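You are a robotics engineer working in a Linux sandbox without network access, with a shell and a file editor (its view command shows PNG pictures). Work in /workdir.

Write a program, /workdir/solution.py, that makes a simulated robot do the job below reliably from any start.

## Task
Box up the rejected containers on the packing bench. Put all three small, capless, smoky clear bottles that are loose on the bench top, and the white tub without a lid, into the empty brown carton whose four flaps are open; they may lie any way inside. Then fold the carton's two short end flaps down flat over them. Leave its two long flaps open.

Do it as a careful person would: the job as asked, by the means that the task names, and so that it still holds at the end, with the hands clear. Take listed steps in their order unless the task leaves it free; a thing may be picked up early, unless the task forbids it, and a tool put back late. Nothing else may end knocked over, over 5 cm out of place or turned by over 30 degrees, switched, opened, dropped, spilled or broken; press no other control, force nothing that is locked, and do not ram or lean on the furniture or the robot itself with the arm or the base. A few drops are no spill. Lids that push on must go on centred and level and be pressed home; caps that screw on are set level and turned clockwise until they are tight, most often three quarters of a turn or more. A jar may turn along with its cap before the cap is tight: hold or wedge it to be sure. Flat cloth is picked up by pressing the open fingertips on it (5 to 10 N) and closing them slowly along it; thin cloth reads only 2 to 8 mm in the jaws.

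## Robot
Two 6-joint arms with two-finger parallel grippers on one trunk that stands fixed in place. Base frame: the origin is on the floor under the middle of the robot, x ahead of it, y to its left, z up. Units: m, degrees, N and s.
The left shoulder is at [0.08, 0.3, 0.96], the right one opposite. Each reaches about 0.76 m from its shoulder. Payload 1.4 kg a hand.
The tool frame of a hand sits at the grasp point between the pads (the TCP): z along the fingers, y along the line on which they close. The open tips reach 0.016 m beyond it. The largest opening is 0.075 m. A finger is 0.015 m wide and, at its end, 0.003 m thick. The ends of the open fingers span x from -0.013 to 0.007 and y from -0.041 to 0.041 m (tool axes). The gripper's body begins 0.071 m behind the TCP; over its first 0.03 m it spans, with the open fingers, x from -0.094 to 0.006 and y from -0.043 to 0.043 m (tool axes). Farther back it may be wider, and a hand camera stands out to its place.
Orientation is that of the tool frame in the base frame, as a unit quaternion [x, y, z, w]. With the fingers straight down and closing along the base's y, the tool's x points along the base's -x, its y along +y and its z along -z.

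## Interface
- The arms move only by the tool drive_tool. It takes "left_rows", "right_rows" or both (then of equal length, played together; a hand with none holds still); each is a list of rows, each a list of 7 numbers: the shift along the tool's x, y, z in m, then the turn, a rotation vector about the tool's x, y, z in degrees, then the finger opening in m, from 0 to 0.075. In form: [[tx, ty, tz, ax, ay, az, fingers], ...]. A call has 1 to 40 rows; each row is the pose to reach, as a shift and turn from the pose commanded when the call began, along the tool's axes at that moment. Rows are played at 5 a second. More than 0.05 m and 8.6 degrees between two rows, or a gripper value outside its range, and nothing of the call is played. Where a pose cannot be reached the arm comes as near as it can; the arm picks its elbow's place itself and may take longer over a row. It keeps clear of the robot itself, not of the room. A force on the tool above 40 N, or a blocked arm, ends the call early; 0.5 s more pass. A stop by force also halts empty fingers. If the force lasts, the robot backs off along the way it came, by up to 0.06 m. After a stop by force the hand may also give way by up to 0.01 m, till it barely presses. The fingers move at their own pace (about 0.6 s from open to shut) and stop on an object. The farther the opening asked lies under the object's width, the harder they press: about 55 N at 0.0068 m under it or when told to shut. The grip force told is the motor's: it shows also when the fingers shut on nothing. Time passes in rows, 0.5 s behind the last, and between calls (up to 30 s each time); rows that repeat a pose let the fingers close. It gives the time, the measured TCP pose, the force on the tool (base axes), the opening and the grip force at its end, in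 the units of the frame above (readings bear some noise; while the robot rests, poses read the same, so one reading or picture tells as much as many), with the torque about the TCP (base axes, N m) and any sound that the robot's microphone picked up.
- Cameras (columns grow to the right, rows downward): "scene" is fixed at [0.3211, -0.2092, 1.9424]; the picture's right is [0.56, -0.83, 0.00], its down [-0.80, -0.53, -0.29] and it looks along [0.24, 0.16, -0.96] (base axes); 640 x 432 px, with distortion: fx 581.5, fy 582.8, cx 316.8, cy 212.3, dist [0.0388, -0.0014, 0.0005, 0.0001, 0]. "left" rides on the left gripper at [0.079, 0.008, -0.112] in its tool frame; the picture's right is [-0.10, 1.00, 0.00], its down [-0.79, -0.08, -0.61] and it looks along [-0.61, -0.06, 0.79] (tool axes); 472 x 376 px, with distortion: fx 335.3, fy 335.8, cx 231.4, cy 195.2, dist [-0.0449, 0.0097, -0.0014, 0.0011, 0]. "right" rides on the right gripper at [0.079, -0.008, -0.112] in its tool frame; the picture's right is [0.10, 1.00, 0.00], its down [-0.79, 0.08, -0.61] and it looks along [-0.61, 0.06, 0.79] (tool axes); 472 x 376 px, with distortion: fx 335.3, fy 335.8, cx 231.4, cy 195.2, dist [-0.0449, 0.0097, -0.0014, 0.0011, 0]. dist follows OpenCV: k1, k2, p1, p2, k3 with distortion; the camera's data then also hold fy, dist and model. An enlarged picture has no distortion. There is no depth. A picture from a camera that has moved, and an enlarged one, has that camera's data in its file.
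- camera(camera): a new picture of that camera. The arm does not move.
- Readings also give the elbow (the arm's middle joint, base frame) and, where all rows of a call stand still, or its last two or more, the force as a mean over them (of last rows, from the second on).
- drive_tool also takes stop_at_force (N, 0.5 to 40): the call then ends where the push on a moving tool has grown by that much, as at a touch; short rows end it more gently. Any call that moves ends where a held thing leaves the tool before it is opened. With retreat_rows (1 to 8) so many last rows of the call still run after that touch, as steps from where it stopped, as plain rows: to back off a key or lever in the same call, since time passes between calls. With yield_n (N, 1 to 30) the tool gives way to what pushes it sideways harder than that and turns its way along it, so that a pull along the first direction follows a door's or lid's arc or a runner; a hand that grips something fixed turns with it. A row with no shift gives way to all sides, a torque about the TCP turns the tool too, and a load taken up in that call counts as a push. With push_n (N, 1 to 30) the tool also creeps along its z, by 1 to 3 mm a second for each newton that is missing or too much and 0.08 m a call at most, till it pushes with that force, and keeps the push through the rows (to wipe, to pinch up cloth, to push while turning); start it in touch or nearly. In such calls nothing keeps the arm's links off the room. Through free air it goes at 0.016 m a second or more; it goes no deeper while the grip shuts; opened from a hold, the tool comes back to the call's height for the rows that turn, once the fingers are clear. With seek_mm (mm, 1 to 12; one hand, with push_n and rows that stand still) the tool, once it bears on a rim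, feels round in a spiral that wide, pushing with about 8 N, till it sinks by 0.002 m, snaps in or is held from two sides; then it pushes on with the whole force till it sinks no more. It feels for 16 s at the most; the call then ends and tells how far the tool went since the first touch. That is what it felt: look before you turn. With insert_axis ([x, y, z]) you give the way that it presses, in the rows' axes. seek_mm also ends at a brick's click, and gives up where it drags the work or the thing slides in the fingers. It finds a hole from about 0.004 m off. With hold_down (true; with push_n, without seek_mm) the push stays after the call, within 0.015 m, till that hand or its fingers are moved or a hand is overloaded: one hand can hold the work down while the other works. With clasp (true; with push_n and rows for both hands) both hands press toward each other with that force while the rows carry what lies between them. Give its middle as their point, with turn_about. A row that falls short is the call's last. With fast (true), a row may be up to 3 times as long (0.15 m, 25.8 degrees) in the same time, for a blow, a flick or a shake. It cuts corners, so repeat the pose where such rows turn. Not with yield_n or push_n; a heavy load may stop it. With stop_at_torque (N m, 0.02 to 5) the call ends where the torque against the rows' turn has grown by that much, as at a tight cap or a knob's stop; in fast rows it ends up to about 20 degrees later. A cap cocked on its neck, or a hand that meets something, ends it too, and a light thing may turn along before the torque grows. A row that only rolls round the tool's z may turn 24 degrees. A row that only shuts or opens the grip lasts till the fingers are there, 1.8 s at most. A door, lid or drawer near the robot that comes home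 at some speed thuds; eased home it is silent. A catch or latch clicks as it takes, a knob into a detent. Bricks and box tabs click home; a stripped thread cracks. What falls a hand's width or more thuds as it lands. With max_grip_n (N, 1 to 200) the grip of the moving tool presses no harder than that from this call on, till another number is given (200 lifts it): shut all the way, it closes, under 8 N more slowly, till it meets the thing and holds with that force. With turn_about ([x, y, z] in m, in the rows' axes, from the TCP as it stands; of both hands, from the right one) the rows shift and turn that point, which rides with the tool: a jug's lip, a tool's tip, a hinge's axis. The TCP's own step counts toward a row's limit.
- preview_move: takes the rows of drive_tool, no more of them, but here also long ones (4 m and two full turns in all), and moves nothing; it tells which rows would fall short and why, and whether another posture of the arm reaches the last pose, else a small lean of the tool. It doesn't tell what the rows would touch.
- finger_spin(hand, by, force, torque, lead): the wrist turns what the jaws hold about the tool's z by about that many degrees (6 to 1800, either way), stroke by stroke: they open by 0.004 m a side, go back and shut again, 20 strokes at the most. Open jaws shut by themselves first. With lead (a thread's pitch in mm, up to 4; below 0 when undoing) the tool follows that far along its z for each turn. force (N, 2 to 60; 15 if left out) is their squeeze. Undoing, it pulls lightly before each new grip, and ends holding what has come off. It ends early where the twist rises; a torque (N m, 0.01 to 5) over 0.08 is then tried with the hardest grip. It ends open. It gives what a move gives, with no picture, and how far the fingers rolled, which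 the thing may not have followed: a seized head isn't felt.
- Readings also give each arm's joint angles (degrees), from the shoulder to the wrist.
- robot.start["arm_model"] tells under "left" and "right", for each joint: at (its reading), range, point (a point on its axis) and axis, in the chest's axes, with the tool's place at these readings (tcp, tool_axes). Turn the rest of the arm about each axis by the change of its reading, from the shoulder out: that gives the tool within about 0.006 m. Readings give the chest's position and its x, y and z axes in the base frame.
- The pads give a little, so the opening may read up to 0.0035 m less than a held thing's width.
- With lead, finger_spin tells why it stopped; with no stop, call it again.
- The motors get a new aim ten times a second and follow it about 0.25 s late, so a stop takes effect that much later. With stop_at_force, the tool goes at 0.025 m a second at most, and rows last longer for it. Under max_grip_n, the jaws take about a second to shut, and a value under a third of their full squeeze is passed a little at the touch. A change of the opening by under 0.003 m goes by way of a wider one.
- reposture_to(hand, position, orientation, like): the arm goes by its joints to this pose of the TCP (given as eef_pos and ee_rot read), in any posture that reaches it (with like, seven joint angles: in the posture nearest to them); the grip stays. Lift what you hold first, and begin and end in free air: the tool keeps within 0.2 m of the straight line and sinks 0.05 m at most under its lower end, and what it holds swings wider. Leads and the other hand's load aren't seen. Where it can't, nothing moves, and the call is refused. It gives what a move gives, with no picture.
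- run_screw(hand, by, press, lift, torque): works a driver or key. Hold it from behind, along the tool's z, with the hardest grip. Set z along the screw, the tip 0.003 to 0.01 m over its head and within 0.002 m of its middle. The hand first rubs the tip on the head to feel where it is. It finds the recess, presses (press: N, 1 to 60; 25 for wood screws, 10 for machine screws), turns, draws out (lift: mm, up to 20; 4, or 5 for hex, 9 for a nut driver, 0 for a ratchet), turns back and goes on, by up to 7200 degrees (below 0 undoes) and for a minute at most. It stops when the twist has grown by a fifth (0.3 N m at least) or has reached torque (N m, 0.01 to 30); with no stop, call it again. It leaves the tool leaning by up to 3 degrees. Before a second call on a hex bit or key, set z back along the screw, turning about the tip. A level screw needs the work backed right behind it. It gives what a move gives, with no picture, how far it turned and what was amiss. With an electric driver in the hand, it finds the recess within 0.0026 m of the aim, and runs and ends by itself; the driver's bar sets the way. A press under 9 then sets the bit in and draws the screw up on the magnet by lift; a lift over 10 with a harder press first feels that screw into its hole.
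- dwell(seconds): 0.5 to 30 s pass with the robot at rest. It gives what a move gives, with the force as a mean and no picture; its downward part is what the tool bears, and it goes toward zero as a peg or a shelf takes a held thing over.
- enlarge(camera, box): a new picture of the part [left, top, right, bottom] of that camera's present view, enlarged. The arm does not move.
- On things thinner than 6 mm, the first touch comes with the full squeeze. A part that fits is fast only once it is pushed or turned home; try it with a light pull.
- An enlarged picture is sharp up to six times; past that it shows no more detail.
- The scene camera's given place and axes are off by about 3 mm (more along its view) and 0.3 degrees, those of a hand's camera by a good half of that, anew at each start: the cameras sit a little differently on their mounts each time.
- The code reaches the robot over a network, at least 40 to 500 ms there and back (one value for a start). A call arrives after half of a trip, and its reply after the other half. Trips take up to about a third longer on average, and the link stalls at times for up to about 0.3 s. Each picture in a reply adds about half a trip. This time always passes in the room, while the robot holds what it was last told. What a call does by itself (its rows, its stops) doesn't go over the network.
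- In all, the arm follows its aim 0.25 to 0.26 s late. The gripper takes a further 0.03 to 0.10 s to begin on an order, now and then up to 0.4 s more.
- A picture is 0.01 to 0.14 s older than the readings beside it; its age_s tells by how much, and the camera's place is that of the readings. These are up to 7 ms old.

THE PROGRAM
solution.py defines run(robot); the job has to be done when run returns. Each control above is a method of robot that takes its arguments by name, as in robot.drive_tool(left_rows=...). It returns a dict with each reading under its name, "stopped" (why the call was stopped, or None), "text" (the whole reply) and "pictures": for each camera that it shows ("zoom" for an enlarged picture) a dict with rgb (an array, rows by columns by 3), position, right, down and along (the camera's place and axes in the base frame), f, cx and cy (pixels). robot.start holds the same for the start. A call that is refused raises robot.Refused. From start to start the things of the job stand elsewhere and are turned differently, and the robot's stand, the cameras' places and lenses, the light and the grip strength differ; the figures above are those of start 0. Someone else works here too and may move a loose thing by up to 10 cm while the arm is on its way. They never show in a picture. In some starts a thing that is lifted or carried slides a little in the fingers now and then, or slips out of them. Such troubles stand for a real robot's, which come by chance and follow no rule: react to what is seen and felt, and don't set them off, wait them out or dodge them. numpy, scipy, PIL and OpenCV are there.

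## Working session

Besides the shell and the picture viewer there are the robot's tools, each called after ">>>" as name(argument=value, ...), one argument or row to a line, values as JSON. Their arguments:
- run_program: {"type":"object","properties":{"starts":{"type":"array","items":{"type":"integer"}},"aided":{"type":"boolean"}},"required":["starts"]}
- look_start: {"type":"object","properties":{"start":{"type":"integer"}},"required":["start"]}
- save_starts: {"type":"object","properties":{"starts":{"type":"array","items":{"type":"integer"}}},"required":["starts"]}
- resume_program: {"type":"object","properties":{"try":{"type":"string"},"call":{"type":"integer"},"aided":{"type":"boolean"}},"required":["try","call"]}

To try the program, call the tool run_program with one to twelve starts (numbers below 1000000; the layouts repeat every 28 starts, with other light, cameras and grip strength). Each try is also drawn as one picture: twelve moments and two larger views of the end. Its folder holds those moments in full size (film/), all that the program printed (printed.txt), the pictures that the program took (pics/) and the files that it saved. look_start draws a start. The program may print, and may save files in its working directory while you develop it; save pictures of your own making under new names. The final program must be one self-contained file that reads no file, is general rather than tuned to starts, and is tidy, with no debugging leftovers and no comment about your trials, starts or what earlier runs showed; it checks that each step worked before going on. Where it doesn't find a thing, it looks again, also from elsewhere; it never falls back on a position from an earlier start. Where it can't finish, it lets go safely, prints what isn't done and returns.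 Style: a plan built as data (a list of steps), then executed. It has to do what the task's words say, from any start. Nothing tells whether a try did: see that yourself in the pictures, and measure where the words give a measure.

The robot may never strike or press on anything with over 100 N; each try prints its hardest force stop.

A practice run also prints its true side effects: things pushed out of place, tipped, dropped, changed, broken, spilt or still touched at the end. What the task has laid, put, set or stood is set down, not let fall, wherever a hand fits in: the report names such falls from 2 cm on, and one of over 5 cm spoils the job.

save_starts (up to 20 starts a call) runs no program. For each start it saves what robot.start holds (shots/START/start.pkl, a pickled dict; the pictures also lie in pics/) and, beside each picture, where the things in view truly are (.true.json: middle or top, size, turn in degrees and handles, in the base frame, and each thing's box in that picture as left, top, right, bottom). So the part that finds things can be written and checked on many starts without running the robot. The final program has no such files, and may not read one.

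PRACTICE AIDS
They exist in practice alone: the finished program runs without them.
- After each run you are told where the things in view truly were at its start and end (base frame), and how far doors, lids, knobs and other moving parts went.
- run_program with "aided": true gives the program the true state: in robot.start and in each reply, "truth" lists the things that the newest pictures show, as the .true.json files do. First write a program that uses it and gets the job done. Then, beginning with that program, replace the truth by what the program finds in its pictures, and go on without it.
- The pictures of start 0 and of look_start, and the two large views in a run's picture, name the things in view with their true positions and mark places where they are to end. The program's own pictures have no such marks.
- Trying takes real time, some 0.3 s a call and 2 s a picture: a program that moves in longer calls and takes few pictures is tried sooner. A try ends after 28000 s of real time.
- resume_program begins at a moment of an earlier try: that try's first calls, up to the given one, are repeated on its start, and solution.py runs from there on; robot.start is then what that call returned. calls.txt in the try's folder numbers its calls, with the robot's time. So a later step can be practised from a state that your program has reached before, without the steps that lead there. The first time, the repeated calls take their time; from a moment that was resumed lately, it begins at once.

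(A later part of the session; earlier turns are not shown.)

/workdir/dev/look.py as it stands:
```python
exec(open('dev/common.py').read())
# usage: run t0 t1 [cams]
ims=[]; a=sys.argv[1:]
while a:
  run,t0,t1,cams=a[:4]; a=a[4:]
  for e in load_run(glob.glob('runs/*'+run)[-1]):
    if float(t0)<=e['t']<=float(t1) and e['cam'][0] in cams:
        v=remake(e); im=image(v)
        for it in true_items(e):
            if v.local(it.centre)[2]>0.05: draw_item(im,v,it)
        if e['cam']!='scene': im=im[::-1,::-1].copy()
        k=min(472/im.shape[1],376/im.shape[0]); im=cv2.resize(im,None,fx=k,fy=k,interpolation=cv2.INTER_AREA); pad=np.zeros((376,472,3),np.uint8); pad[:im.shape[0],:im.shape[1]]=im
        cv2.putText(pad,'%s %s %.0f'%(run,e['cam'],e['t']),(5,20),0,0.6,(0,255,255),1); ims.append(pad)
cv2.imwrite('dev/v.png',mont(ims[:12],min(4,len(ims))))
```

```bash
cd /workdir; cat src/d_plan.py src/e_robot.py
```

```text
# ---------------------------------------------------------------- planning

BENCH = slab(0.43, BENCH_Z)
ITEM_TOP, EQUIPMENT_X, EQUIPMENT_TOP = BENCH_Z + 0.105, 0.76, 0.935
EQUIPMENT = slab(0.88, 1.3)
APPROACH, LIFT, GOOD_GAP, RELEASE_GAP = 0.07, 0.03, 0.022, 0.018
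GRAZE = 0.005  # how much less room is kept round things that are packed, since they may be nudged
Grasp = namedtuple("Grasp", "score arm item p rot opening")


def resample(path, count):
    length = np.r_[0, np.cumsum(np.linalg.norm(np.diff(path, axis=0) * JOINT_LEVER, axis=1) + 1e-9)]
    return np.stack([np.interp(np.linspace(0, length[-1], count), length, joint) for joint in path.T], -1)


def relax(arm, path, hand, solids):
    """Shorten an evenly sampled joint path while pushing it away from the solids."""
    spacing = np.linalg.norm((path[1] - path[0]) * JOINT_LEVER)

    def penalty(gap):
        return 2e-3 * np.exp(-gap / 0.006) + 0.03 * np.logaddexp(0, -gap / 0.002)

    def cost(flat):
        q = np.vstack([path[0], flat.reshape(-1, 6) / JOINT_LEVER, path[-1]])
        step = np.diff(q * JOINT_LEVER, axis=0)
        centres, radii, joints = arm.spheres(q[1:-1], hand)
        tension = step * (dot(step, step)[:, None] / spacing ** 2) ** 2
        total, push = (tension * step).sum() / 3, np.zeros_like(centres)
        for solid in solids:
            near = np.nonzero(solid.distance(centres) - radii < 0.06)
            values = penalty(solid.distance(centres[near] + 1e-6 * np.eye(4, 3)[:, None]) - radii[near[1]])
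            total += values[3].sum()
            push[near] += (values[:3] - values[3]).T / 1e-6
        origins, axes = arm.chain(q[1:-1])[2:]
        moved = (joints > np.arange(6)[:, None]).astype(float)
        torque = moved @ np.cross(centres, push) - np.cross(origins, moved @ push)
        return 100 * total, 100 * (2 * (tension[:-1] - tension[1:]) + dot(torque, axes) / JOINT_LEVER).ravel()

    low = JOINT_LOW.copy()
    low[2] = min(path[0, 2], path[-1, 2], np.radians(25))
    bounds = list(zip(low * JOINT_LEVER, JOINT_HIGH * JOINT_LEVER)) * (len(path) - 2)
    best = minimize(cost, (path[1:-1] * JOINT_LEVER).ravel(), jac=True, method="L-BFGS-B", bounds=bounds,
                    options={"maxiter": 150, "ftol": 1e-5})
    return np.vstack([path[0], best.x.reshape(-1, 6) / JOINT_LEVER, path[-1]])


def plan_path(arm, start, goal, hand, solids):
    """A joint path clear of the solids that also stays above loose things, as far as its ends allow."""
    ends = np.array([start, goal])
    end_gap = arm.clearance(ends, hand, solids).min()
    wanted = min(0.03, end_gap - 0.003)
    solids = solids + [slab(0.46, min(ITEM_TOP, arm.lowest(ends, hand).min()) - max(end_gap, 0.01))]
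    best = np.linspace(start, goal, 200)
    best_gap = arm.clearance(best, hand, solids).min()
    for height in (1.05, 1.12, 0.95):
        if best_gap > wanted:
            break
        lifted = ends[:, None] - np.radians(np.arange(0, 50, 2))[:, None] * np.eye(6)[1]
        over = lifted[[0, 1], np.argmax(np.minimum(arm.lowest(lifted, hand), height), 1)]
        path = resample(relax(arm, resample(np.vstack([start, over, goal]), 50), hand, solids), 200)
        gap = arm.clearance(path, hand, solids).min()
        if gap > best_gap:
            best, best_gap = path, gap
    if best_gap < min(0, end_gap) - 0.003:
        raise Setback(f"the {arm.side} arm has no clear way")
    return best


def viewpoint(arm, eye, target, solids):
    """A tool pose that has the hand's camera near eye and shows target just under the fingertips."""
    changes = np.random.default_rng(0).normal(size=(8000, 5)) * np.linspace(0, 0.15, 8000)[:, None]
    eyes, dip, roll = eye + changes[:, :3], np.clip(40 * changes[:, 3], -6, 6), 150 * changes[:, 4]
    ray = unit(target - eyes)
    rot = tool_axes(bearing(ray), np.degrees(np.arccos(-ray[:, 2])), roll) @ turn("y", 26 - dip)
    p = eyes - rot @ CAMERA_PLACE
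    usable = arm.gaps(p, rot, arm.hand(0), solids + [slab(0.46, ITEM_TOP)]) > 0.045
    if not usable.any():
        raise Setback(f"the {arm.side} hand has no place to look from")
    best = np.argmin(np.where(usable, np.linalg.norm(changes, axis=1), 1))
    return p[best], rot[best]


def held_width(item):
    return 2 * (item.shape.mouth_radius if item.upright else item.shape.radius)


def comfort(gap):
    """What a clearance is worth: zero when it is ample, and falling ever faster as it runs out."""
    return np.minimum(gap - GOOD_GAP, 0) + 2 * np.minimum(gap - 0.01, 0) + 10 * np.minimum(gap - 0.003, 0)


def best_grasp(arm, item, solids, failed):
    """The roomiest way to take an upright thing by its top, or a lying one round its middle, unlike failed ways."""
    opening = min(WIDE_OPEN, held_width(item) + 0.024)
    if item.upright:
        heading, pitch, short = grid(np.arange(-90, 91, 5), np.arange(42, 79, 4), [0, 0.005, 0.01])
        rot = tool_axes(heading, pitch)
        p = item.centre + (item.shape.length / 2 - 0.007) * UP - short[:, None] * turn("z", heading)[:, :, 0]
        sideways = np.abs(heading - bearing(item.centre - arm.base))
        cost = 5e-5 * sideways + 1e-4 * np.abs(pitch - 58) + 4e-4 * np.maximum(np.abs(pitch - 58) - 8, 0) + short
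    else:
        rot = tool_axes(*grid(np.arange(-90, 91, 10), np.arange(10, 61, 5), np.arange(-90, 91, 10)))
        p = np.tile(item.centre + 0.004 * UP, (len(rot), 1))
        skew, slant = np.abs(rot[:, :, 1] @ item.axis), np.abs(rot[:, 2, 1])
        cost = 0.02 * (skew + slant) + np.maximum(skew - 0.55, 0) + np.maximum(slant - 0.45, 0)
    cost += sum(0.01 * ramp(np.linalg.norm(rot - grasp.rot, axis=(1, 2)), 0.5, 0) for grasp in failed)
    hand = arm.hand(opening)
    shifts = [LIFT * UP] + [-back * rot[:, :, 2] for back in (0, APPROACH / 2, APPROACH)]
    gaps = np.min([arm.gaps(p + shift, rot, hand, solids) for shift in shifts], 0)
    gaps[arm.clearance(arm.joints(p, rot), hand, [BENCH]) < 0.003] = -1
    scores = comfort(gaps) - cost
    best = np.argmax(scores)
    return Grasp(scores[best], arm, item, p[best], rot[best], opening)


class Placings:
    """Tool poses that set a load down in the carton, the best one for each of many spots, and their scores."""

    def __init__(self, arm, load, carton, packed):
        self.arm, self.load, self.carton, self.packed = arm, load, carton, packed
        self.body = np.r_[arm.hand(min(held_width(load) + RELEASE_GAP, WIDE_OPEN)), load.spheres()]
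        # The tub is taller than the hinges, so it goes where the folded flaps leave a gap.
        along = np.linspace(-0.015, 0.015, 5) if load.kind == "tub" else np.linspace(-0.105, 0.105, 15)
        spots = grid(np.linspace(-0.06, 0.06, 9), along).T
        neighbours = np.argsort(np.linalg.norm(spots - spots[:, None], axis=-1))[:, [0, 0, 0, 0, 0, 1, 2, 3, 4]]
        random = np.random.default_rng(0)
        low, high = np.array([[-100, 30, -25, 0], [0, 75, 25, 0.035]])
        options = low + (high - low) * random.random((len(spots), 24, 4))
        for spread in np.geomspace(0.15, 0.015, 10):
            scores = self.rate(np.repeat(spots, options.shape[1], 0), options.reshape(-1, 4))[0]
            best = options[np.arange(len(spots)), scores.reshape(len(spots), -1).argmax(1)]
            scatter = spread * (high - low) * random.normal(size=(*neighbours.shape, 4))
            options = np.hstack([best[:, None], np.clip(best[neighbours] + scatter, low, high)])
        self.scores, self.p, self.rot = self.rate(spots, best)

    def rate(self, spots, options):
        arm, load, spheres, (heading, pitch, roll, drop) = self.arm, self.load, self.load.spheres(), options.T
        rot = tool_axes(heading * arm.sign, pitch, roll * arm.sign)
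        below = (spheres[:, 3] - rot[:, 2] @ (spheres[:, :3] - load.centre).T).max(1)
        p = self.carton.world(np.c_[spots, FLOOR_Z + below + drop]) - rot @ load.centre
        gaps = np.min([arm.gaps(p + lift * UP, rot, self.body, self.carton.solids()) for lift in (0, LIFT)], 0)
        tilt = np.degrees(np.arccos(np.clip((rot @ load.axis)[:, 2], -1, 1)))
        cost = 0.03 * np.linalg.norm(spots, axis=1) + 0.6 * drop + 3 * np.maximum(drop - 0.012, 0)
        cost += load.upright * (1.5e-4 * tilt + 1e-3 * np.maximum(tilt - 15, 0))
        return comfort(gaps) - cost + self.comfort_beside(self.packed, p, rot).sum(0), p, rot

    def comfort_beside(self, items, p, rot):
        """How well the hand and its load clear each item at each pose; it matters less, as items may be nudged."""
        centres = p[:, None] + self.body[:, :3] @ np.swapaxes(rot, 1, 2)
        gaps = [(item.solid(-GRAZE).distance(centres) - self.body[:, 3]).min(1) for item in items]
        return 0.25 * comfort(np.reshape(gaps, (len(items), len(p))))

    def comfort_with(self, other):
        """The same for another load at each of its spots."""
        return self.comfort_beside([other.load.moved(*pose) for pose in zip(other.p, other.rot)], self.p, self.rot)


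def best_place(placings):
    """The tool pose for the first load, such that all the loads find room in the carton, in any order."""
    chosen, totals = np.zeros((1, 0), int), np.zeros(1)
    for later in placings:
        totals = totals[:, None] + later.scores
        for earlier, spots in zip(placings, chosen.T):
            totals += np.minimum(later.comfort_with(earlier), earlier.comfort_with(later).T)[spots]
        rows, spots = np.unravel_index(np.argsort(-totals, axis=None)[:3000], totals.shape)
        chosen, totals = np.c_[chosen[rows], spots], totals[rows, spots]
    first = placings[0]
    return first.p[chosen[0, 0]], first.rot[chosen[0, 0]]


def folding_path(arm, carton):
    """Joint angles that lead the shut fingertips round a short flap's hinge, from behind it to just below flat."""
    index, sign = list(SIDES).index(arm.side), arm.sign
    angles = np.linspace(max(carton.angles[index], 102) + 12, -8, 32)
    cos, sin = np.cos(np.radians(angles)), np.sin(np.radians(angles))
    u, heading, first, last = grid([-0.04, -0.02, 0, 0.02], np.arange(20, 86, 5), [60, 70, 78], [40, 47, 54, 61])
    tips = carton.world(np.c_[0 * cos, sign * (FLAPS[index].hinge_out - 0.08 * cos + 0.006 * sin),
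                              FLAPS[index].hinge_z + 0.08 * sin + 0.006 * cos])
    rot = tool_axes(-sign * heading[:, None], last[:, None] + (first - last)[:, None] * np.clip(angles / 100, 0, 1))
    p = tips + u[:, None, None] * carton.axes[:, 0] - 0.016 * rot[..., 2]
    hand = arm.hand(0)
    behind_tips, gaps = hand[hand[:, 2] < -0.02], GOOD_GAP + 0.01
    for k in (0, 6, 12, 18, 24, 29, 31):
        solids = carton.solids()[:4] + carton.flaps()[2:] + [carton.flap(index, max(angles[k], 0))]
        gaps = np.minimum(gaps, arm.gaps(p[:, k], rot[:, k], behind_tips, solids))
    best = np.argmax(gaps - 0.1 * np.abs(u))
    if gaps[best] < 0:
        raise Setback(f"the {arm.side} hand has no room to fold its flap")
    return arm.joints(p[best], rot[best])


# ---------------------------------------------------------------- the robot

JOINT_PLAY = np.radians([0.18, 0.7, 0.52, 0.3, 0.32, 0.24])
LOAD_SAG = np.radians([0, 0.2, 0.1, 0, 0, 0])
# How far off these may be: the joint readings, the arm's base, and the turn and place of the camera on its mount.
ERROR_SPREAD = np.r_[np.radians([0.6, 0.6, 0.6, 1.8, 1.8, 1.8]), 0.007, 0.005, 0.003, [0.004] * 3, [0.002] * 3]
MAX_ROWS, GRIP_FORCE, BRISK, GENTLE, MOST_LAG = 40, 15, 0.022, 0.01, 0.03


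class Hand:
    """One side of the robot: what it was last told and last read, and the errors of its arm and camera."""

    def __init__(self, side, start):
        self.side, self.nominal, self.arm = side, Arm(side), Arm(side)
        self.errors, self.opening = np.zeros(len(ERROR_SPREAD)), WIDE_OPEN
        self.q = self.posture = self.width = self.load = None
        self.note(start)
        self.aim = self.q
        (p, rot), (position, axes) = self.nominal.pose(self.q), camera_pose(start["pictures"][side])
        self.mount = (position - p) @ rot, rot.T @ axes

    def note(self, reply):
        rot = Rotation.from_quat(reply[self.side + "_ee_rot"]).as_matrix()
        self.q = self.nominal.joints(np.array(reply[self.side + "_eef_pos"]), rot)
        self.posture, self.width = list(reply[self.side + "_joint angles"]), reply[self.side + "_opening"]

    def correct(self, errors):
        self.errors, self.arm = errors, Arm(self.side, errors[:9])

    def pose(self):
        return self.arm.pose(self.q)

    def camera(self, q, errors):
        p, rot = Arm(self.side, errors[:9]).pose(q)
        twist = Rotation.from_rotvec(errors[9:12]).as_matrix()
        return p + rot @ (self.mount[0] + errors[12:]), rot @ twist @ self.mount[1]

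    def body(self):
        """The spheres of the hand and of what it holds."""
        if self.load is None:
            return self.arm.hand(self.opening)
        return np.r_[self.arm.hand(self.width), self.load.spheres()]

    def distance_from(self, q):
        here, there = self.arm.spheres(np.array([self.q, q]), self.body())[0]
        return np.linalg.norm(here - there, axis=1)[:-8].max()

    def commands(self, path, step):
        """Joint commands, one for each row, that run ahead of the path by the joints' play and ease in and out."""
        path = resample(np.vstack([self.q, path]), 300) - LOAD_SAG * (self.load is not None)
        drag, leading = np.clip((self.aim - path[0]) / JOINT_PLAY, -1, 1), [self.aim]
        for before, q in zip(path, path[1:]):
            drag = np.clip(drag + (q - before) / np.radians(0.1), -1, 1)
            leading.append(q + drag * JOINT_PLAY)
        p, rot = self.nominal.pose(np.array(leading))
        turns = Rotation.from_matrix(np.swapaxes(rot[:-1], 1, 2) @ rot[1:]).magnitude()
        shifts, bends = np.linalg.norm(np.diff(p, axis=0), axis=1), np.abs(np.diff(leading, axis=0)[:, 2])
        effort = np.r_[0, np.cumsum(np.max([shifts, 0.2 * turns, 0.25 * bends], 0) + 1e-9)]
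        rows = np.arange(1, int(effort[-1] / step) + 4)
        speed = np.minimum(np.minimum(rows, rows[::-1]), 3)
        marks = effort[-1] * np.cumsum(speed) / speed.sum()
        return np.stack([np.interp(marks, effort, joint) for joint in np.transpose(leading)], -1)

    def rows(self, commands):
        (p, rot), (start_p, start_rot) = self.nominal.pose(commands), self.nominal.pose(self.aim)
        turns = Rotation.from_matrix(start_rot.T @ rot).as_rotvec(degrees=True)
        return np.c_[(p - start_p) @ start_rot, turns, np.full(len(p), self.opening)].tolist()


class Rig:
    """Moves the hands and takes pictures."""

    def __init__(self, robot):
        self.robot = robot
        self.hands = {side: Hand(side, robot.start) for side in SIDES}
        self.bench = dict.fromkeys(["scene", *SIDES], BENCH_COLOUR)
        picture = robot.start["pictures"]["scene"]
        self.overview = View(picture, *camera_pose(picture))

    def note(self, reply):
        for hand in self.hands.values():
            hand.note(reply)

    def anchor(self, hand):
        """Tell the arm to stay where it is, so that its commanded pose is known."""
        hand.aim, (p, rot) = hand.q, hand.nominal.pose(hand.q)
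        self.note(self.robot.reposture_to(hand=hand.side, position=p.tolist(), like=hand.posture,
                                          orientation=Rotation.from_matrix(rot).as_quat().tolist()))

    def play(self, commands):
        """Play rows of joint commands in one call; returns whether the hands have kept up with them."""
        def lag():
            return max(hand.distance_from(q[-1]) for hand, q in commands.items())

        reply = self.robot.drive_tool(max_grip_n=GRIP_FORCE,
                                      **{hand.side + "_rows": hand.rows(q) for hand, q in commands.items()})
        self.note(reply)
        if lag() > MOST_LAG / 2:
            self.note(self.robot.dwell(seconds=1))
        kept_up = lag() < MOST_LAG
        for hand, q in commands.items():
            hand.aim = q[-1]
            if reply["stopped"] or "out of reach" in reply["text"] or not kept_up:
                self.anchor(hand)
        if reply["stopped"]:
            raise Setback(f"a move ended early: {reply['stopped']}")
        return kept_up

    def drive(self, paths, step):
        """Move along joint paths in as many calls as it takes; returns whether the hands have got to their ends."""
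        commands = {hand: hand.commands(path, step) for hand, path in paths.items()}
        count = max(map(len, commands.values()))
        return all(self.play({hand: q.take(rows, 0, mode="clip") for hand, q in commands.items()})
                   for rows in np.split(np.arange(count), range(MAX_ROWS, count, MAX_ROWS)))

    def follow(self, paths, step=BRISK):
        """Move the hands along joint paths; if something holds one of them back, they return the way they came."""
        paths = {hand: resample(np.vstack([hand.q, path]), 300) for hand, path in paths.items()}
        if not self.drive(paths, step):
            reached = {hand: np.linalg.norm((path - hand.q) * JOINT_LEVER, axis=1).argmin()
                       for hand, path in paths.items()}
            self.drive({hand: path[reached[hand]::-1] for hand, path in paths.items()}, step)
            raise Setback("something held the arm back")

    def slide(self, hand, rot, *points):
        """Move the TCP gently along straight lines through the points."""
        corners = [hand.pose()[0], *points]
        line = np.vstack([np.linspace(a, b, 6)[1:] for a, b in zip(corners, corners[1:])])
        self.follow({hand: np.clip(hand.arm.joints(line, rot, JOINT_LOW[2]), JOINT_LOW, JOINT_HIGH)}, GENTLE)

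    def trim(self, hand, height):
        """Make up with the shoulder for the few millimetres by which friction has kept the TCP from a height."""
        for _ in range(2):
            p = hand.pose()[0]
            if 0.004 < abs(height - p[2]) < 0.02:
                shoulder = (p[2] - height) / np.linalg.norm(p - hand.arm.base) * np.eye(6)[1]
                self.play({hand: hand.aim + shoulder * [[0.5], [1]]})

    def set_fingers(self, hand, opening):
        hand.opening = opening
        self.play({hand: hand.aim[None]})

    def classified(self, camera, view, carton):
        bench = view.bench_colour(carton)
        if bench is not None:
            self.bench[camera] = bench
        view.classify(self.bench[camera])
        return view

    def hand_view(self, hand, carton):
        picture = self.robot.camera(camera=hand.side)["pictures"][hand.side]
        view, (p, rot) = View(picture, *hand.camera(hand.q, hand.errors)), hand.pose()
        for sign in (-1, 1):
            finger = np.array([(x, sign * (hand.width / 2 + y), z) for z, back, thick in FINGER
                               for x in (0.006, back) for y in (0, thick)])
            view.clear[view.cover(np.c_[p + finger @ rot.T, np.full(len(finger), 0.0015)])] = 0
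        view.clear[-75:] = 0  # the gripper's body
        return self.classified(hand.side, view, carton)

    def scene_view(self, points, carton):
        """The scene camera's view of the points, enlarged, or of all it sees if they lie outside its picture."""
        pixels, size = self.overview.project(points.reshape(-1, 3)), np.array(self.overview.size)
        low, high = np.maximum(pixels.min(0) - 12, 0), np.minimum(pixels.max(0) + 12, size - 1)
        if (high - low).min() < 40:
            low, high = 0 * size, size - 1
        picture = self.robot.enlarge(camera="scene", box=[int(edge) for edge in (*low, *high)])["pictures"]["zoom"]
        view = View(picture, *camera_pose(picture))
        for hand in self.hands.values():
            spheres = np.column_stack(hand.arm.spheres(hand.q, hand.body())[:2]) + [0, 0, 0, 0.008]
            for link in (spheres[:-8], spheres[-8:]):
                view.clear[view.cover(link)] = 0
        return self.classified("scene", view, carton)
```

```bash
cd /workdir; cat src/f_job.py src/z_dbg.py; cat dev/ed.py dev/build.sh
```

```text
# ---------------------------------------------------------------- the job

TOTAL = sum(shape.count for shape in SHAPES.values())
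LEAST_WIDTH, FLAT_ENOUGH = 0.02, 10
# Places for the left hand's camera, in the carton's axes; those for the right hand are their mirror images.
SIGHTING_PLACES = [(-0.38, 0.10, 1.12), (-0.25, 0.20, 1.18), (-0.33, 0.30, 1.02), (-0.18, 0.40, 1.10),
                   (-0.08, 0.42, 1.02)]
# Such places for a search, each with the point to look at.
LOOKOUTS = [((-0.20, 0.42, 1.08), (0.0, 0.22, 0.86)), ((-0.30, 0.35, 1.12), (0.0, 0.48, 0.86)),
            ((-0.15, 0.14, 1.24), (0.0, -0.02, 0.86))]


class Job:
    """What is known of the bench, and the steps of the job. A step raises Setback unless it has worked."""

    def __init__(self, robot):
        self.rig = Rig(robot)
        self.hands = list(self.rig.hands.values())
        self.carton, self.loose, self.packed, self.tried, self.taken_from = None, [], [], [], None

    def obstacles(self, without=None):
        solids = [item.solid() for item in self.loose if item is not without]
        solids += [item.solid(-GRAZE) for item in self.packed]
        return solids + (self.carton.solids() if self.carton else [])

    def path_to(self, hand, q):
        return plan_path(hand.arm, hand.q, q, hand.body(), self.obstacles() + [BENCH, EQUIPMENT])

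    def travel(self, hand, p, rot):
        self.rig.follow({hand: self.path_to(hand, hand.arm.joints(p, rot))})

    def rise(self, hand, most):
        """Lift the hand straight up, as far as there is room."""
        p, rot = hand.pose()
        points = p + np.linspace(0, most, 8)[:, None] * UP
        gaps = hand.arm.gaps(points, rot, hand.body(), self.obstacles() + [BENCH])
        free = np.cumprod(gaps[1:] > min(gaps[0] - 0.003, 0.008)).sum()
        if free:
            self.rig.slide(hand, rot, points[free])
            self.rig.trim(hand, points[free, 2])

    def park(self):
        """Take the hands back from the bench, out of the scene camera's way."""
        goals = {hand: hand.nominal.joints(np.array([0.27, 0.4 * hand.arm.sign, 1.0]), tool_axes(0, 25))
                 for hand in self.hands}
        paths = {hand: self.path_to(hand, q) for hand, q in goals.items() if np.abs(hand.q - q).max() > 0.05}
        if paths:
            self.rig.follow(paths)

    def look_from(self, hand, eye, target):
        mirror, hand.opening = np.array([1, hand.arm.sign, 1]), 0.0
        eye, target = self.carton.world([eye * mirror, target * mirror])
        self.travel(hand, *viewpoint(hand.arm, eye, target, self.obstacles()))
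        return self.rig.hand_view(hand, self.carton)

    def follow_carton(self):
        """Check where the carton stands; returns the view of it and whether it has moved."""
        for guess in (self.carton, None):
            guess = guess or spot_carton(self.rig.scene_view(bench_part(-0.5, 0.5), None))
            view = self.rig.scene_view(guess.corners(), guess)
            carton, support = refine_carton(view, guess)
            if support > 0.5:
                moved = not self.carton or np.abs(carton.corners() - self.carton.corners()).max() > 0.007
                if moved:
                    self.packed = [item.moved(carton.origin - self.carton.origin) for item in self.packed]
                    self.carton = carton
                return view, moved
        raise Setback("the open carton is not in sight")

    def find_carton(self):
        for hand in self.hands:
            self.rig.anchor(hand)
        self.park()
        self.follow_carton()

    def calibrate(self, hand):
        """Find the errors of an arm and its camera from views of the carton."""
        hand.correct(0 * ERROR_SPREAD)
        views, postures = zip(*[(self.look_from(hand, eye, (0, 0, 0.92)), hand.q) for eye in SIGHTING_PLACES])

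        def model(params):
            corners = Carton(self.carton.state + np.r_[0, 0, 0, params[:4]]).corners()
            cameras = [hand.camera(q, params[4:]) for q in postures]
            return [(corners - position) @ axes for position, axes in cameras]

        self.park()
        if self.follow_carton()[1]:
            raise Setback("the carton was moved while the hand looked at it")
        params, support = fit_carton(views, model, np.r_[[1.5] * 4, ERROR_SPREAD], (25, 16, 10, 6, 4, 2.5, 1.5, 1.2))
        if support.mean() < 0.4:
            raise Setback(f"the {hand.side} camera does not show the carton as expected")
        hand.correct(params[4:])
        self.carton = Carton(self.carton.state + np.r_[0, 0, 0, params[:4]])

    def file(self, found):
        """Sort what was found into loose and packed, and keep such known things as are out of sight now."""
        def merge(known, seen):
            known.sort(key=lambda item: -min([np.linalg.norm(item.centre - o.centre) for o in seen], default=1))
            for item in known:
                if missing(found)[item.kind] and missing(seen)[item.kind] > missing(known)[item.kind]:
                    seen.append(item)
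                    found.append(item)
            return seen

        outside = [item for item in found if not self.carton.holds(item.centre)]
        self.packed = merge(self.packed, [item for item in found if item not in outside])
        self.loose = merge(self.loose, outside)

    def survey(self):
        """Find the containers with the scene camera, and look for any that are missing with the hands' cameras."""
        self.park()
        views, y = [self.follow_carton()[0]], self.carton.origin[1]
        views += [self.rig.scene_view(bench_part(y + 0.14 * sign, 0.6 * sign), self.carton) for sign in (1, -1)]
        self.file(find_items(views, self.carton, []))
        for eye, target in LOOKOUTS:
            for hand in self.hands:
                if missing(self.loose + self.packed):
                    view = self.look_from(hand, eye, target)
                    self.park()
                    self.file(find_items([view], self.carton, self.loose + self.packed))

    def failed_grasps(self, item):
        """The grasps that have been tried on a container which is still in the same place."""
        return [grasp for grasp in self.tried if np.linalg.norm(grasp.item.centre - item.centre) < 0.008]

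    def grasps(self):
        """The best grasp for each loose container within reach, the easiest first."""
        grasps = []
        for item in self.loose:
            solids = self.obstacles(item) + [slab(max(EQUIPMENT_X, item.centre[0] + 0.06), EQUIPMENT_TOP)]
            arms = [hand.arm for hand in self.hands if self.carton.local(item.centre)[1] * hand.arm.sign > -HALF_LENGTH]
            options = [best_grasp(arm, item, solids, self.failed_grasps(item)) for arm in arms]
            grasps.append(max(options, key=lambda grasp: grasp.score))
        grasps = sorted((grasp for grasp in grasps if grasp.score > comfort(-0.5)), key=lambda grasp: -grasp.score)
        if not grasps or grasps[0].score < comfort(-0.015):
            raise Setback("no further container is in sight and within reach")
        return grasps

    def pick(self, hand, grasp):
        """Approach in stages, aiming anew at each, then grip and lift."""
        item, offset, ahead = grasp.item, grasp.p - grasp.item.centre, grasp.rot[:, 2]
        # A poor view will do for a thing that a second survey has found in the same place.
        least_likeness = SIGHTED_LIKENESS / 2 if self.failed_grasps(item) else SIGHTED_LIKENESS
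        self.tried.append(grasp)
        hand.opening = grasp.opening
        self.travel(hand, grasp.p - APPROACH * ahead, grasp.rot)
        for stage in ((APPROACH, APPROACH / 2), (APPROACH / 2, 0)):
            item = sight(self.rig.hand_view(hand, self.carton), item, self.carton, least_likeness)
            self.rig.slide(hand, grasp.rot, *[item.centre + offset - back * ahead for back in stage])
        self.rig.trim(hand, (item.centre + offset)[2])
        p, rot = hand.pose()
        self.rig.set_fingers(hand, 0.0)
        self.loose.remove(grasp.item)
        self.taken_from, hand.load = (p, rot), item.held(p, rot)
        hand.load.centre[1] = 0
        self.check_grip(hand)
        self.rig.slide(hand, grasp.rot, p + LIFT * UP)
        self.check_grip(hand)

    def check_grip(self, hand):
        if hand.width <= LEAST_WIDTH:
            kind, hand.load = hand.load.kind, None
            raise Setback(f"the {kind} is not in the {hand.side} hand")

    def release(self, hand):
        """Open the fingers, and return the thing that they held."""
        item, hand.load = hand.load.moved(*hand.pose()), None
        self.rig.set_fingers(hand, min(hand.width + RELEASE_GAP, WIDE_OPEN))
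        return item

    def place(self, hand, waiting):
        """Carry the load towards the carton, check that it still stands there, and set the load down in it."""
        def way_in():
            loads = [(hand.arm, hand.load)] + [(grasp.arm, grasp.item.held(grasp.p, grasp.rot)) for grasp in waiting]
            p, rot = best_place([Placings(arm, load, self.carton, self.packed) for arm, load in loads])
            return p, rot, self.path_to(hand, hand.arm.joints(p + LIFT * UP, rot))

        p, rot, path = way_in()
        top = np.argmax(hand.arm.pose(path)[0][:, 2])
        self.rig.follow({hand: path[:top + 1]})
        self.check_grip(hand)
        if self.follow_carton()[1]:
            top, (p, rot, path) = 0, way_in()
        self.rig.follow({hand: path[top:]}, 1.5 * GENTLE)
        self.rig.slide(hand, rot, p)
        self.check_grip(hand)
        self.packed.append(self.release(hand))
        self.rise(hand, LIFT)

    def pack(self, count):
        """See to it that so many containers are in the carton."""
        if not self.loose and len(self.packed) < count:
            self.survey()
        if len(self.packed) < count:
            grasp, *waiting = self.grasps()
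            hand = self.rig.hands[grasp.arm.side]
            self.pick(hand, grasp)
            self.place(hand, waiting)
            self.survey()
        if len(self.packed) < count:
            raise Setback("the container is not in the carton")

    def measure_short_flaps(self):
        angles = []
        for index, hand in enumerate(self.hands):
            angles.append(flap_angle(self.look_from(hand, SIGHTING_PLACES[1], (0, 0, 0.92)), self.carton, index))
            self.park()
        self.carton = self.carton.with_short_flaps(angles)

    def fold(self):
        """Lead both short flaps round their hinges with the shut fingertips, and check that they stay down."""
        self.follow_carton()
        arcs = {hand: folding_path(hand.arm, self.carton) for hand in self.hands}
        for hand in self.hands:
            hand.opening = 0.0
        self.rig.follow({hand: self.path_to(hand, arc[0]) for hand, arc in arcs.items()})
        self.rig.follow({hand: arc[:-8] for hand, arc in arcs.items()}, GENTLE)
        self.rig.follow({hand: arc[-8:] for hand, arc in arcs.items()}, GENTLE / 3)
        self.carton = self.carton.with_short_flaps([5, 5])
        self.rig.follow({hand: arc[:len(arc) // 2:-1] for hand, arc in arcs.items()}, GENTLE)
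        self.park()
        self.measure_short_flaps()
        if self.carton.angles[:2].max() > FLAT_ENOUGH:
            raise Setback("a short flap is not flat")

    def put_back(self, hand):
        p, rot = self.taken_from
        if np.linalg.norm(hand.pose()[0] - p) > 1.5 * LIFT:
            self.rise(hand, LIFT)
            self.travel(hand, p + LIFT * UP, rot)
        self.rig.slide(hand, rot, p)
        self.release(hand)

    def withdraw(self):
        """Put back whatever a hand still holds, and take the hands away from the bench."""
        for hand in self.hands:
            if hand.load is not None and hand.width > LEAST_WIDTH:
                self.put_back(hand)
            hand.load = None
            if hand.pose()[0][0] > 0.35:
                self.rise(hand, 0.07)
        self.park()
        self.loose = []


Step = namedtuple("Step", "name action tries")


def build_plan(job):
    plan = [Step("find the carton", job.find_carton, 2)]
    plan += [Step(f"calibrate the {hand.side} arm", partial(job.calibrate, hand), 3) for hand in job.hands]
    plan += [Step("find the containers", job.survey, 2)]
    plan += [Step(f"pack container {n} of {TOTAL}", partial(job.pack, n), 6) for n in range(1, TOTAL + 1)]
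    return plan + [Step("fold the short flaps", job.fold, 3)]


def attempt(name, action, refused):
    try:
        action()
    except (Setback, refused) as setback:
        print(f"{name}: {setback}")
        return False
    return True


def carry_out(job, step, refused):
    """Try a step until it has worked. After a setback the hands let go and withdraw before anything else is done."""
    for _ in range(step.tries):
        if attempt(step.name, step.action, refused):
            return True
        if not any(attempt("withdrawing", job.withdraw, refused) for _ in range(4)):
            break
    return False


def run(robot):
    job = Job(robot)
    plan = build_plan(job)
    for index, step in enumerate(plan):
        if not carry_out(job, step, robot.Refused):
            print("Not done:", "; ".join(step.name for step in plan[index:]))
            return
    print("The containers are in the carton and its short flaps are down.")


# ================================================================ practice logging
import pickle, time, traceback
np.set_printoptions(precision=1, suppress=True, linewidth=220)
LOG, NOTES, TRUTH, CLOCK = [], [], {}, [0]
def say(*a): NOTES.append('%6.1f ' % CLOCK[0] + ' '.join(map(str, a)))
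def hp(R):
    z = R[:, 2]; return '%d/%d' % (round(float(bearing(z))), round(np.degrees(np.arccos(-z[2]))))
def truth_items():
    return [t for t in TRUTH.get('last', []) if 'bottle' in t['name'] or 'tub' in t['name']]
def versus(item):
    c = [t for t in truth_items() if item.kind in t['name']]
    s = '%s%s%s' % (item.kind[0], '' if item.upright else '~', (item.centre[:2] * 1e3).round().astype(int).tolist())
    if not c: return s
    t = min(c, key=lambda t: np.linalg.norm(item.centre - t['centre']))
    return s + 'e%s' % ((item.centre - t['centre']) * 1e3).round().astype(int).tolist() + (' tilt%d' % t['tilt'] if t['tilt'] > 3 else '')
class Spy:
    def __init__(self, robot): self.robot, self.start, self.Refused = robot, robot.start, robot.Refused
    def __getattr__(self, name):
        def call(**kw):
            try: r = getattr(self.robot, name)(**kw)
            except self.Refused as e: say('REFUSED', name, e); raise
            CLOCK[0] = r.get('t', CLOCK[0])
            if name == 'drive_tool':
                f = max(np.linalg.norm(r[s + '_contact_force']) for s in SIDES)
                if f > 17: say('  force %.0f' % f, [r[s + '_joint angles'][3] for s in SIDES])
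            if name == 'dwell': TRUTH['dwells'] = TRUTH.get('dwells', 0) + 1
            if r.get('truth') and r.get('pictures'): TRUTH['last'] = r['truth']
            extra = [l for l in r['text'].split('\n') if any(w in l for w in ('reach', 'sound', 'short', 'heard')) and 'flap' not in l]
            if r.get('stopped') or (extra and not (TRUTH['step'].startswith('fold') and 'thud' in extra[0])): say('STOP', name, r.get('stopped'), extra)
            return r
        return call
def wrap(cls, name, after):
    inner = getattr(cls, name)
    def outer(self, *a, **k):
        out = inner(self, *a, **k); after(self, out, *a, **k); return out
    setattr(cls, name, outer)
def wrapf(name, after):
    inner = globals()[name]
    def outer(*a, **k):
        t = time.process_time(); out = inner(*a, **k); after(out, *a, **k)
        if time.process_time() - t > 4: say('SLOW', name, round(time.process_time() - t, 1))
        return out
    globals()[name] = outer
_View = View.__init__
def _init(self, picture, position, axes): _View(self, picture, position, axes); self.picture = picture
View.__init__ = _init
def keep(self, view, what, carton):
    pic = dict(view.picture); pic['rgb'] = cv2.imencode('.png', np.asarray(pic['rgb']))[1]
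    LOG.append(dict(t=CLOCK[0], cam=what.side if isinstance(what, Hand) else 'scene', step=TRUTH.get('step'), pic=pic, position=view.position, axes=view.axes,
                    clear=np.packbits(view.clear), bench=self.bench[what.side if isinstance(what, Hand) else 'scene'], truth=TRUTH.get('last'), carton=JOB[0].carton and JOB[0].carton.state,
                    q=what.q if isinstance(what, Hand) else None, width=what.width if isinstance(what, Hand) else None))
wrap(Rig, 'hand_view', keep); wrap(Rig, 'scene_view', keep)
def followed(self, out, paths, step=None):
    for hand, path in paths.items():
        e = (hand.pose()[0] - hand.arm.pose(path[-1])[0]) * 1e3
        TRUTH.setdefault('track', []).append((hand.side, hand.q, path[-1], hand.aim, hand.load is not None))
        if np.linalg.norm(e) > 9 and (np.linalg.norm(e) > 17 or step != GENTLE / 3): say('  track', hand.side, e, np.degrees(hand.q - path[-1]))
wrap(Rig, 'follow', followed)
wrap(Rig, 'set_fingers', lambda self, out, hand, opening: say('  fingers', round(opening, 3), hand.width))
wrap(Job, 'calibrate', lambda self, out, hand: say('calib', np.degrees(hand.errors[:6]), hand.errors[6:9] * 1e3, np.degrees(hand.errors[9:12]), hand.errors[12:] * 1e3, self.carton.angles))
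def surveyed(self, out):
    c = [t for t in TRUTH.get('last', []) if t['name'] == 'bench carton']
    say('survey', 'carton', self.carton.origin[:2] * 1e3, round(self.carton.yaw, 1), 'e', c and (self.carton.origin - c[0]['centre'])[:2] * 1e3, 'loose', *map(versus, self.loose), 'packed', *map(versus, self.packed))
wrap(Job, 'survey', surveyed)
wrap(Job, 'grasps', lambda self, out: say('grasp', out[0].arm.side, versus(out[0].item), hp(out[0].rot), 'score %.0f' % (out[0].score * 1e3)))
wrapf('flap_angle', lambda out, *a: say('  flap angle', out))
wrap(Rig, 'trim', lambda self, out, hand, z: abs(hand.pose()[0][2] - z) > 0.005 and say('  trimmed %.0f' % ((hand.pose()[0][2] - z) * 1e3)))
wrap(Job, 'release', lambda self, out, hand: say('  released at', self.carton.local(out.centre) * 1e3, 'tilt %.0f' % np.degrees(np.arccos(out.axis[2])), hp(hand.pose()[1])))
wrap(Job, 'follow_carton', lambda self, out: out[1] and say('  carton now', self.carton.state * [1e3, 1e3, 1, 1, 1, 1, 1]))
wrapf('fit_carton', lambda out, views, *a: (len(views) > 1 or out[1][0] < 0.62) and say('  support', (out[1] * 100).round()))
wrapf('sight', lambda out, view, item, carton, least: say('  sight', (out.centre - item.centre) * 1e3, '%.2f' % likeness([view], out.kind, out.centre[None], out.axis[None])[0]))
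wrapf('best_item', lambda out, views, kind, carton, places, lying: TRUTH.setdefault('scores', []).append('%s%s%.2f' % (kind[0], '~' * lying, out[1])))
wrapf('find_items', lambda out, *a: say('  scores', *TRUTH.pop('scores', [])))
def planned(path, arm, start, goal, hand, solids):
    g = arm.clearance(path, hand, solids).min()
    if g < 0.006: say('  path gap %.0f' % (g * 1e3))
wrapf('plan_path', planned)
def held_note(self, hand, tag):
    if 'truth' in self.robot.start and hand.load is not None and hand.width > 0.02:
        view = self.hand_view(hand, JOB[0].carton); p, rot = hand.pose(); item = hand.load.moved(p, rot); c = [t for t in truth_items() if item.kind in t['name']]
        if c:
            t = min(c, key=lambda t: np.linalg.norm(item.centre - t['centre'])); level = turn('z', bearing(rot[:, 2]))
            say('  held', tag, hand.side[0], item.kind[0], hp(rot), 'true-believed fwd/left/up', (t['centre'] - item.centre) @ level * 1e3, 'tilt %.0f true %.0f' % (np.degrees(np.arccos(min(1, item.axis[2]))), t['tilt']), 'width', hand.width)
_release = Job.release
def release(self, hand):
    return _release(self, hand)
Job.release = release
_carry_out, _Job, _print, JOB = carry_out, Job.__init__, print, []
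def _job(self, robot): _Job(self, robot); JOB.append(self)
Job.__init__ = _job
def carry_out(job, step, refused):
    TRUTH['step'] = step.name
    return _carry_out(job, step, refused)
def print(*a): say('PRINT', *a); _print(*a)
_run = run
def run(robot):
    try: _run(Spy(robot))
    except Exception: say(traceback.format_exc()); _print(traceback.format_exc()[-600:])
    finally:
        say('dwells', TRUTH.get('dwells'), 'flaps', [(t['name'][13:], t['now']) for t in TRUTH.get('last', []) if 'bench carton ' in t['name'] and 'now' in t])
        open('notes.txt', 'w').write('\n'.join(NOTES) + '\n'); pickle.dump(dict(log=LOG, track=TRUTH.get('track')), open('log.pkl', 'wb'))
def sub(path, old, new, count=1):
    s=open(path).read(); assert s.count(old)>=1,(path,old); open(path,'w').write(s.replace(old,new,count))
def between(path,a,b,new):
    s=open(path).read(); i=s.index(a); j=s.index(b,i) if b else len(s); open(path,'w').write(s[:i]+new+s[j:])
A,B,V,P,R,J,Z=['src/%s.py'%n for n in 'a_arm b_things c_vision d_plan e_robot f_job z_dbg'.split()]
cd /workdir; if [ "$1" = dbg ]; then cat src/[a-y]_*.py src/z_dbg.py $2 > solution.py; else cat src/[a-y]_*.py > solution.py; fi; python3 -c "import ast;ast.parse(open('solution.py').read())"; cat src/[a-y]_*.py | awk 'length>120{print NR": "length}'; cat src/[a-y]_*.py | wc -l
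```

```bash
cd /workdir; grep -E "flap angle|force|track" runs/019_*/notes.txt | cut -c1-170 | head -70
```

```text
runs/019_start103/notes.txt: 157.1   track right [ -1.1  -0.  -16.4] [ 0.   1.1  0.7 -0.4  0.1  0. ]
runs/019_start103/notes.txt: 205.8   track right [-0.4  0.6 11.2] [ 0.  -1.1  0.1  0.3  0.1 -0.1]
runs/019_start103/notes.txt: 209.5   track right [  0.4   1.6 -16.7] [ 0.1  1.7 -0.5 -0.  -0.1  0. ]
runs/019_start103/notes.txt: 305.4   flap angle 2
runs/019_start103/notes.txt: 315.9   flap angle 1
runs/019_start110/notes.txt:  96.0   track left [ -1.    1.5 -13.7] [ 0.2  0.6  1.3 -0.8 -0.4 -0. ]
runs/019_start110/notes.txt: 287.1   flap angle 0
runs/019_start110/notes.txt: 296.1   flap angle 0
runs/019_start57/notes.txt: 212.8   track left [ 6.1 -5.2 17.2] [-0.1 -0.7 -0.6 -1.7 -0.2 -0.1]
runs/019_start57/notes.txt: 309.2   flap angle 0
runs/019_start57/notes.txt: 318.7   flap angle 99
runs/019_start57/notes.txt: 356.2   flap angle 0
runs/019_start57/notes.txt: 365.7   flap angle 100
runs/019_start57/notes.txt: 401.1   flap angle 0
runs/019_start57/notes.txt: 410.6   flap angle 99
runs/019_start59/notes.txt:  81.3   track left [ 2.5 -1.3 11.3] [-0.1 -0.8 -0.2 -0.4  0.3 -0.1]
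runs/019_start59/notes.txt: 252.3   flap angle 1
runs/019_start59/notes.txt: 261.2   flap angle -1
runs/019_start76/notes.txt: 284.6   flap angle 1
runs/019_start76/notes.txt: 294.3   flap angle 1
runs/019_start81/notes.txt: 276.9   flap angle 1
runs/019_start81/notes.txt: 286.2   flap angle 0
```

```bash
cd /workdir; python3 dev/look.py 019_start57 300 320 lrs 019_start59 250 265 lr; tail -25 runs/019_start57/notes.txt | cut -c1-200
```

```text
 215.7   released at [ 52.5 -66.2 887. ] tilt 4 -45/56
 226.4   scores b0.83 b0.75 b0.73 t0.62
 226.4 survey carton [562.2  42.7] 0.6 e [4.2 8.7] loose t[676, 404]e[5, 13, -1] packed b[609, 68]e[5, 9, 0] b[565, 132]e[3, 9, 0] b[605, -6]e[4, 9, 0]
 226.4 grasp left t[676, 404]e[5, 13, -1] 10/58 score -0
 233.6   sight [ 3.  -3.2  1.3] 0.53
 236.2   sight [0.1 0.9 0.6] 0.55
 240.8   fingers 0.0 0.0601
 260.4   fingers 0.075 0.075
 260.4   released at [-16.6  -6.7 883.2] tilt 15 -63/44
 270.0 SLOW best_item 6.6
 270.0   scores b0.73 b0.73 b0.69 t0.38 t~0.37
 270.0 SLOW find_items 7.7
 270.0 survey carton [562.2  42.7] 0.6 e [4.2 8.7] loose packed b[605, -6]e[4, 9, 0] b[566, 133]e[4, 10, 0] b[610, 69]e[6, 10, 0] t[546, 36]e[11, -15, 8]
 309.2   flap angle 0
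 318.7   flap angle 99
 324.0 PRINT fold the short flaps: a short flap is not flat
 356.2   flap angle 0
 365.7   flap angle 100
 371.0 PRINT fold the short flaps: a short flap is not flat
 371.0   carton now [562.8  43.4   0.6   1.5  95.7 107.  109.7]
 401.1   flap angle 0
 410.6   flap angle 99
 415.9 PRINT fold the short flaps: a short flap is not flat
 415.9 PRINT Not done: fold the short flaps
 415.9 dwells 13 flaps [('first short flap', -0.0), ('second short flap', -0.0), ('first long flap', 106.2), ('second long flap', 109.2)]
```

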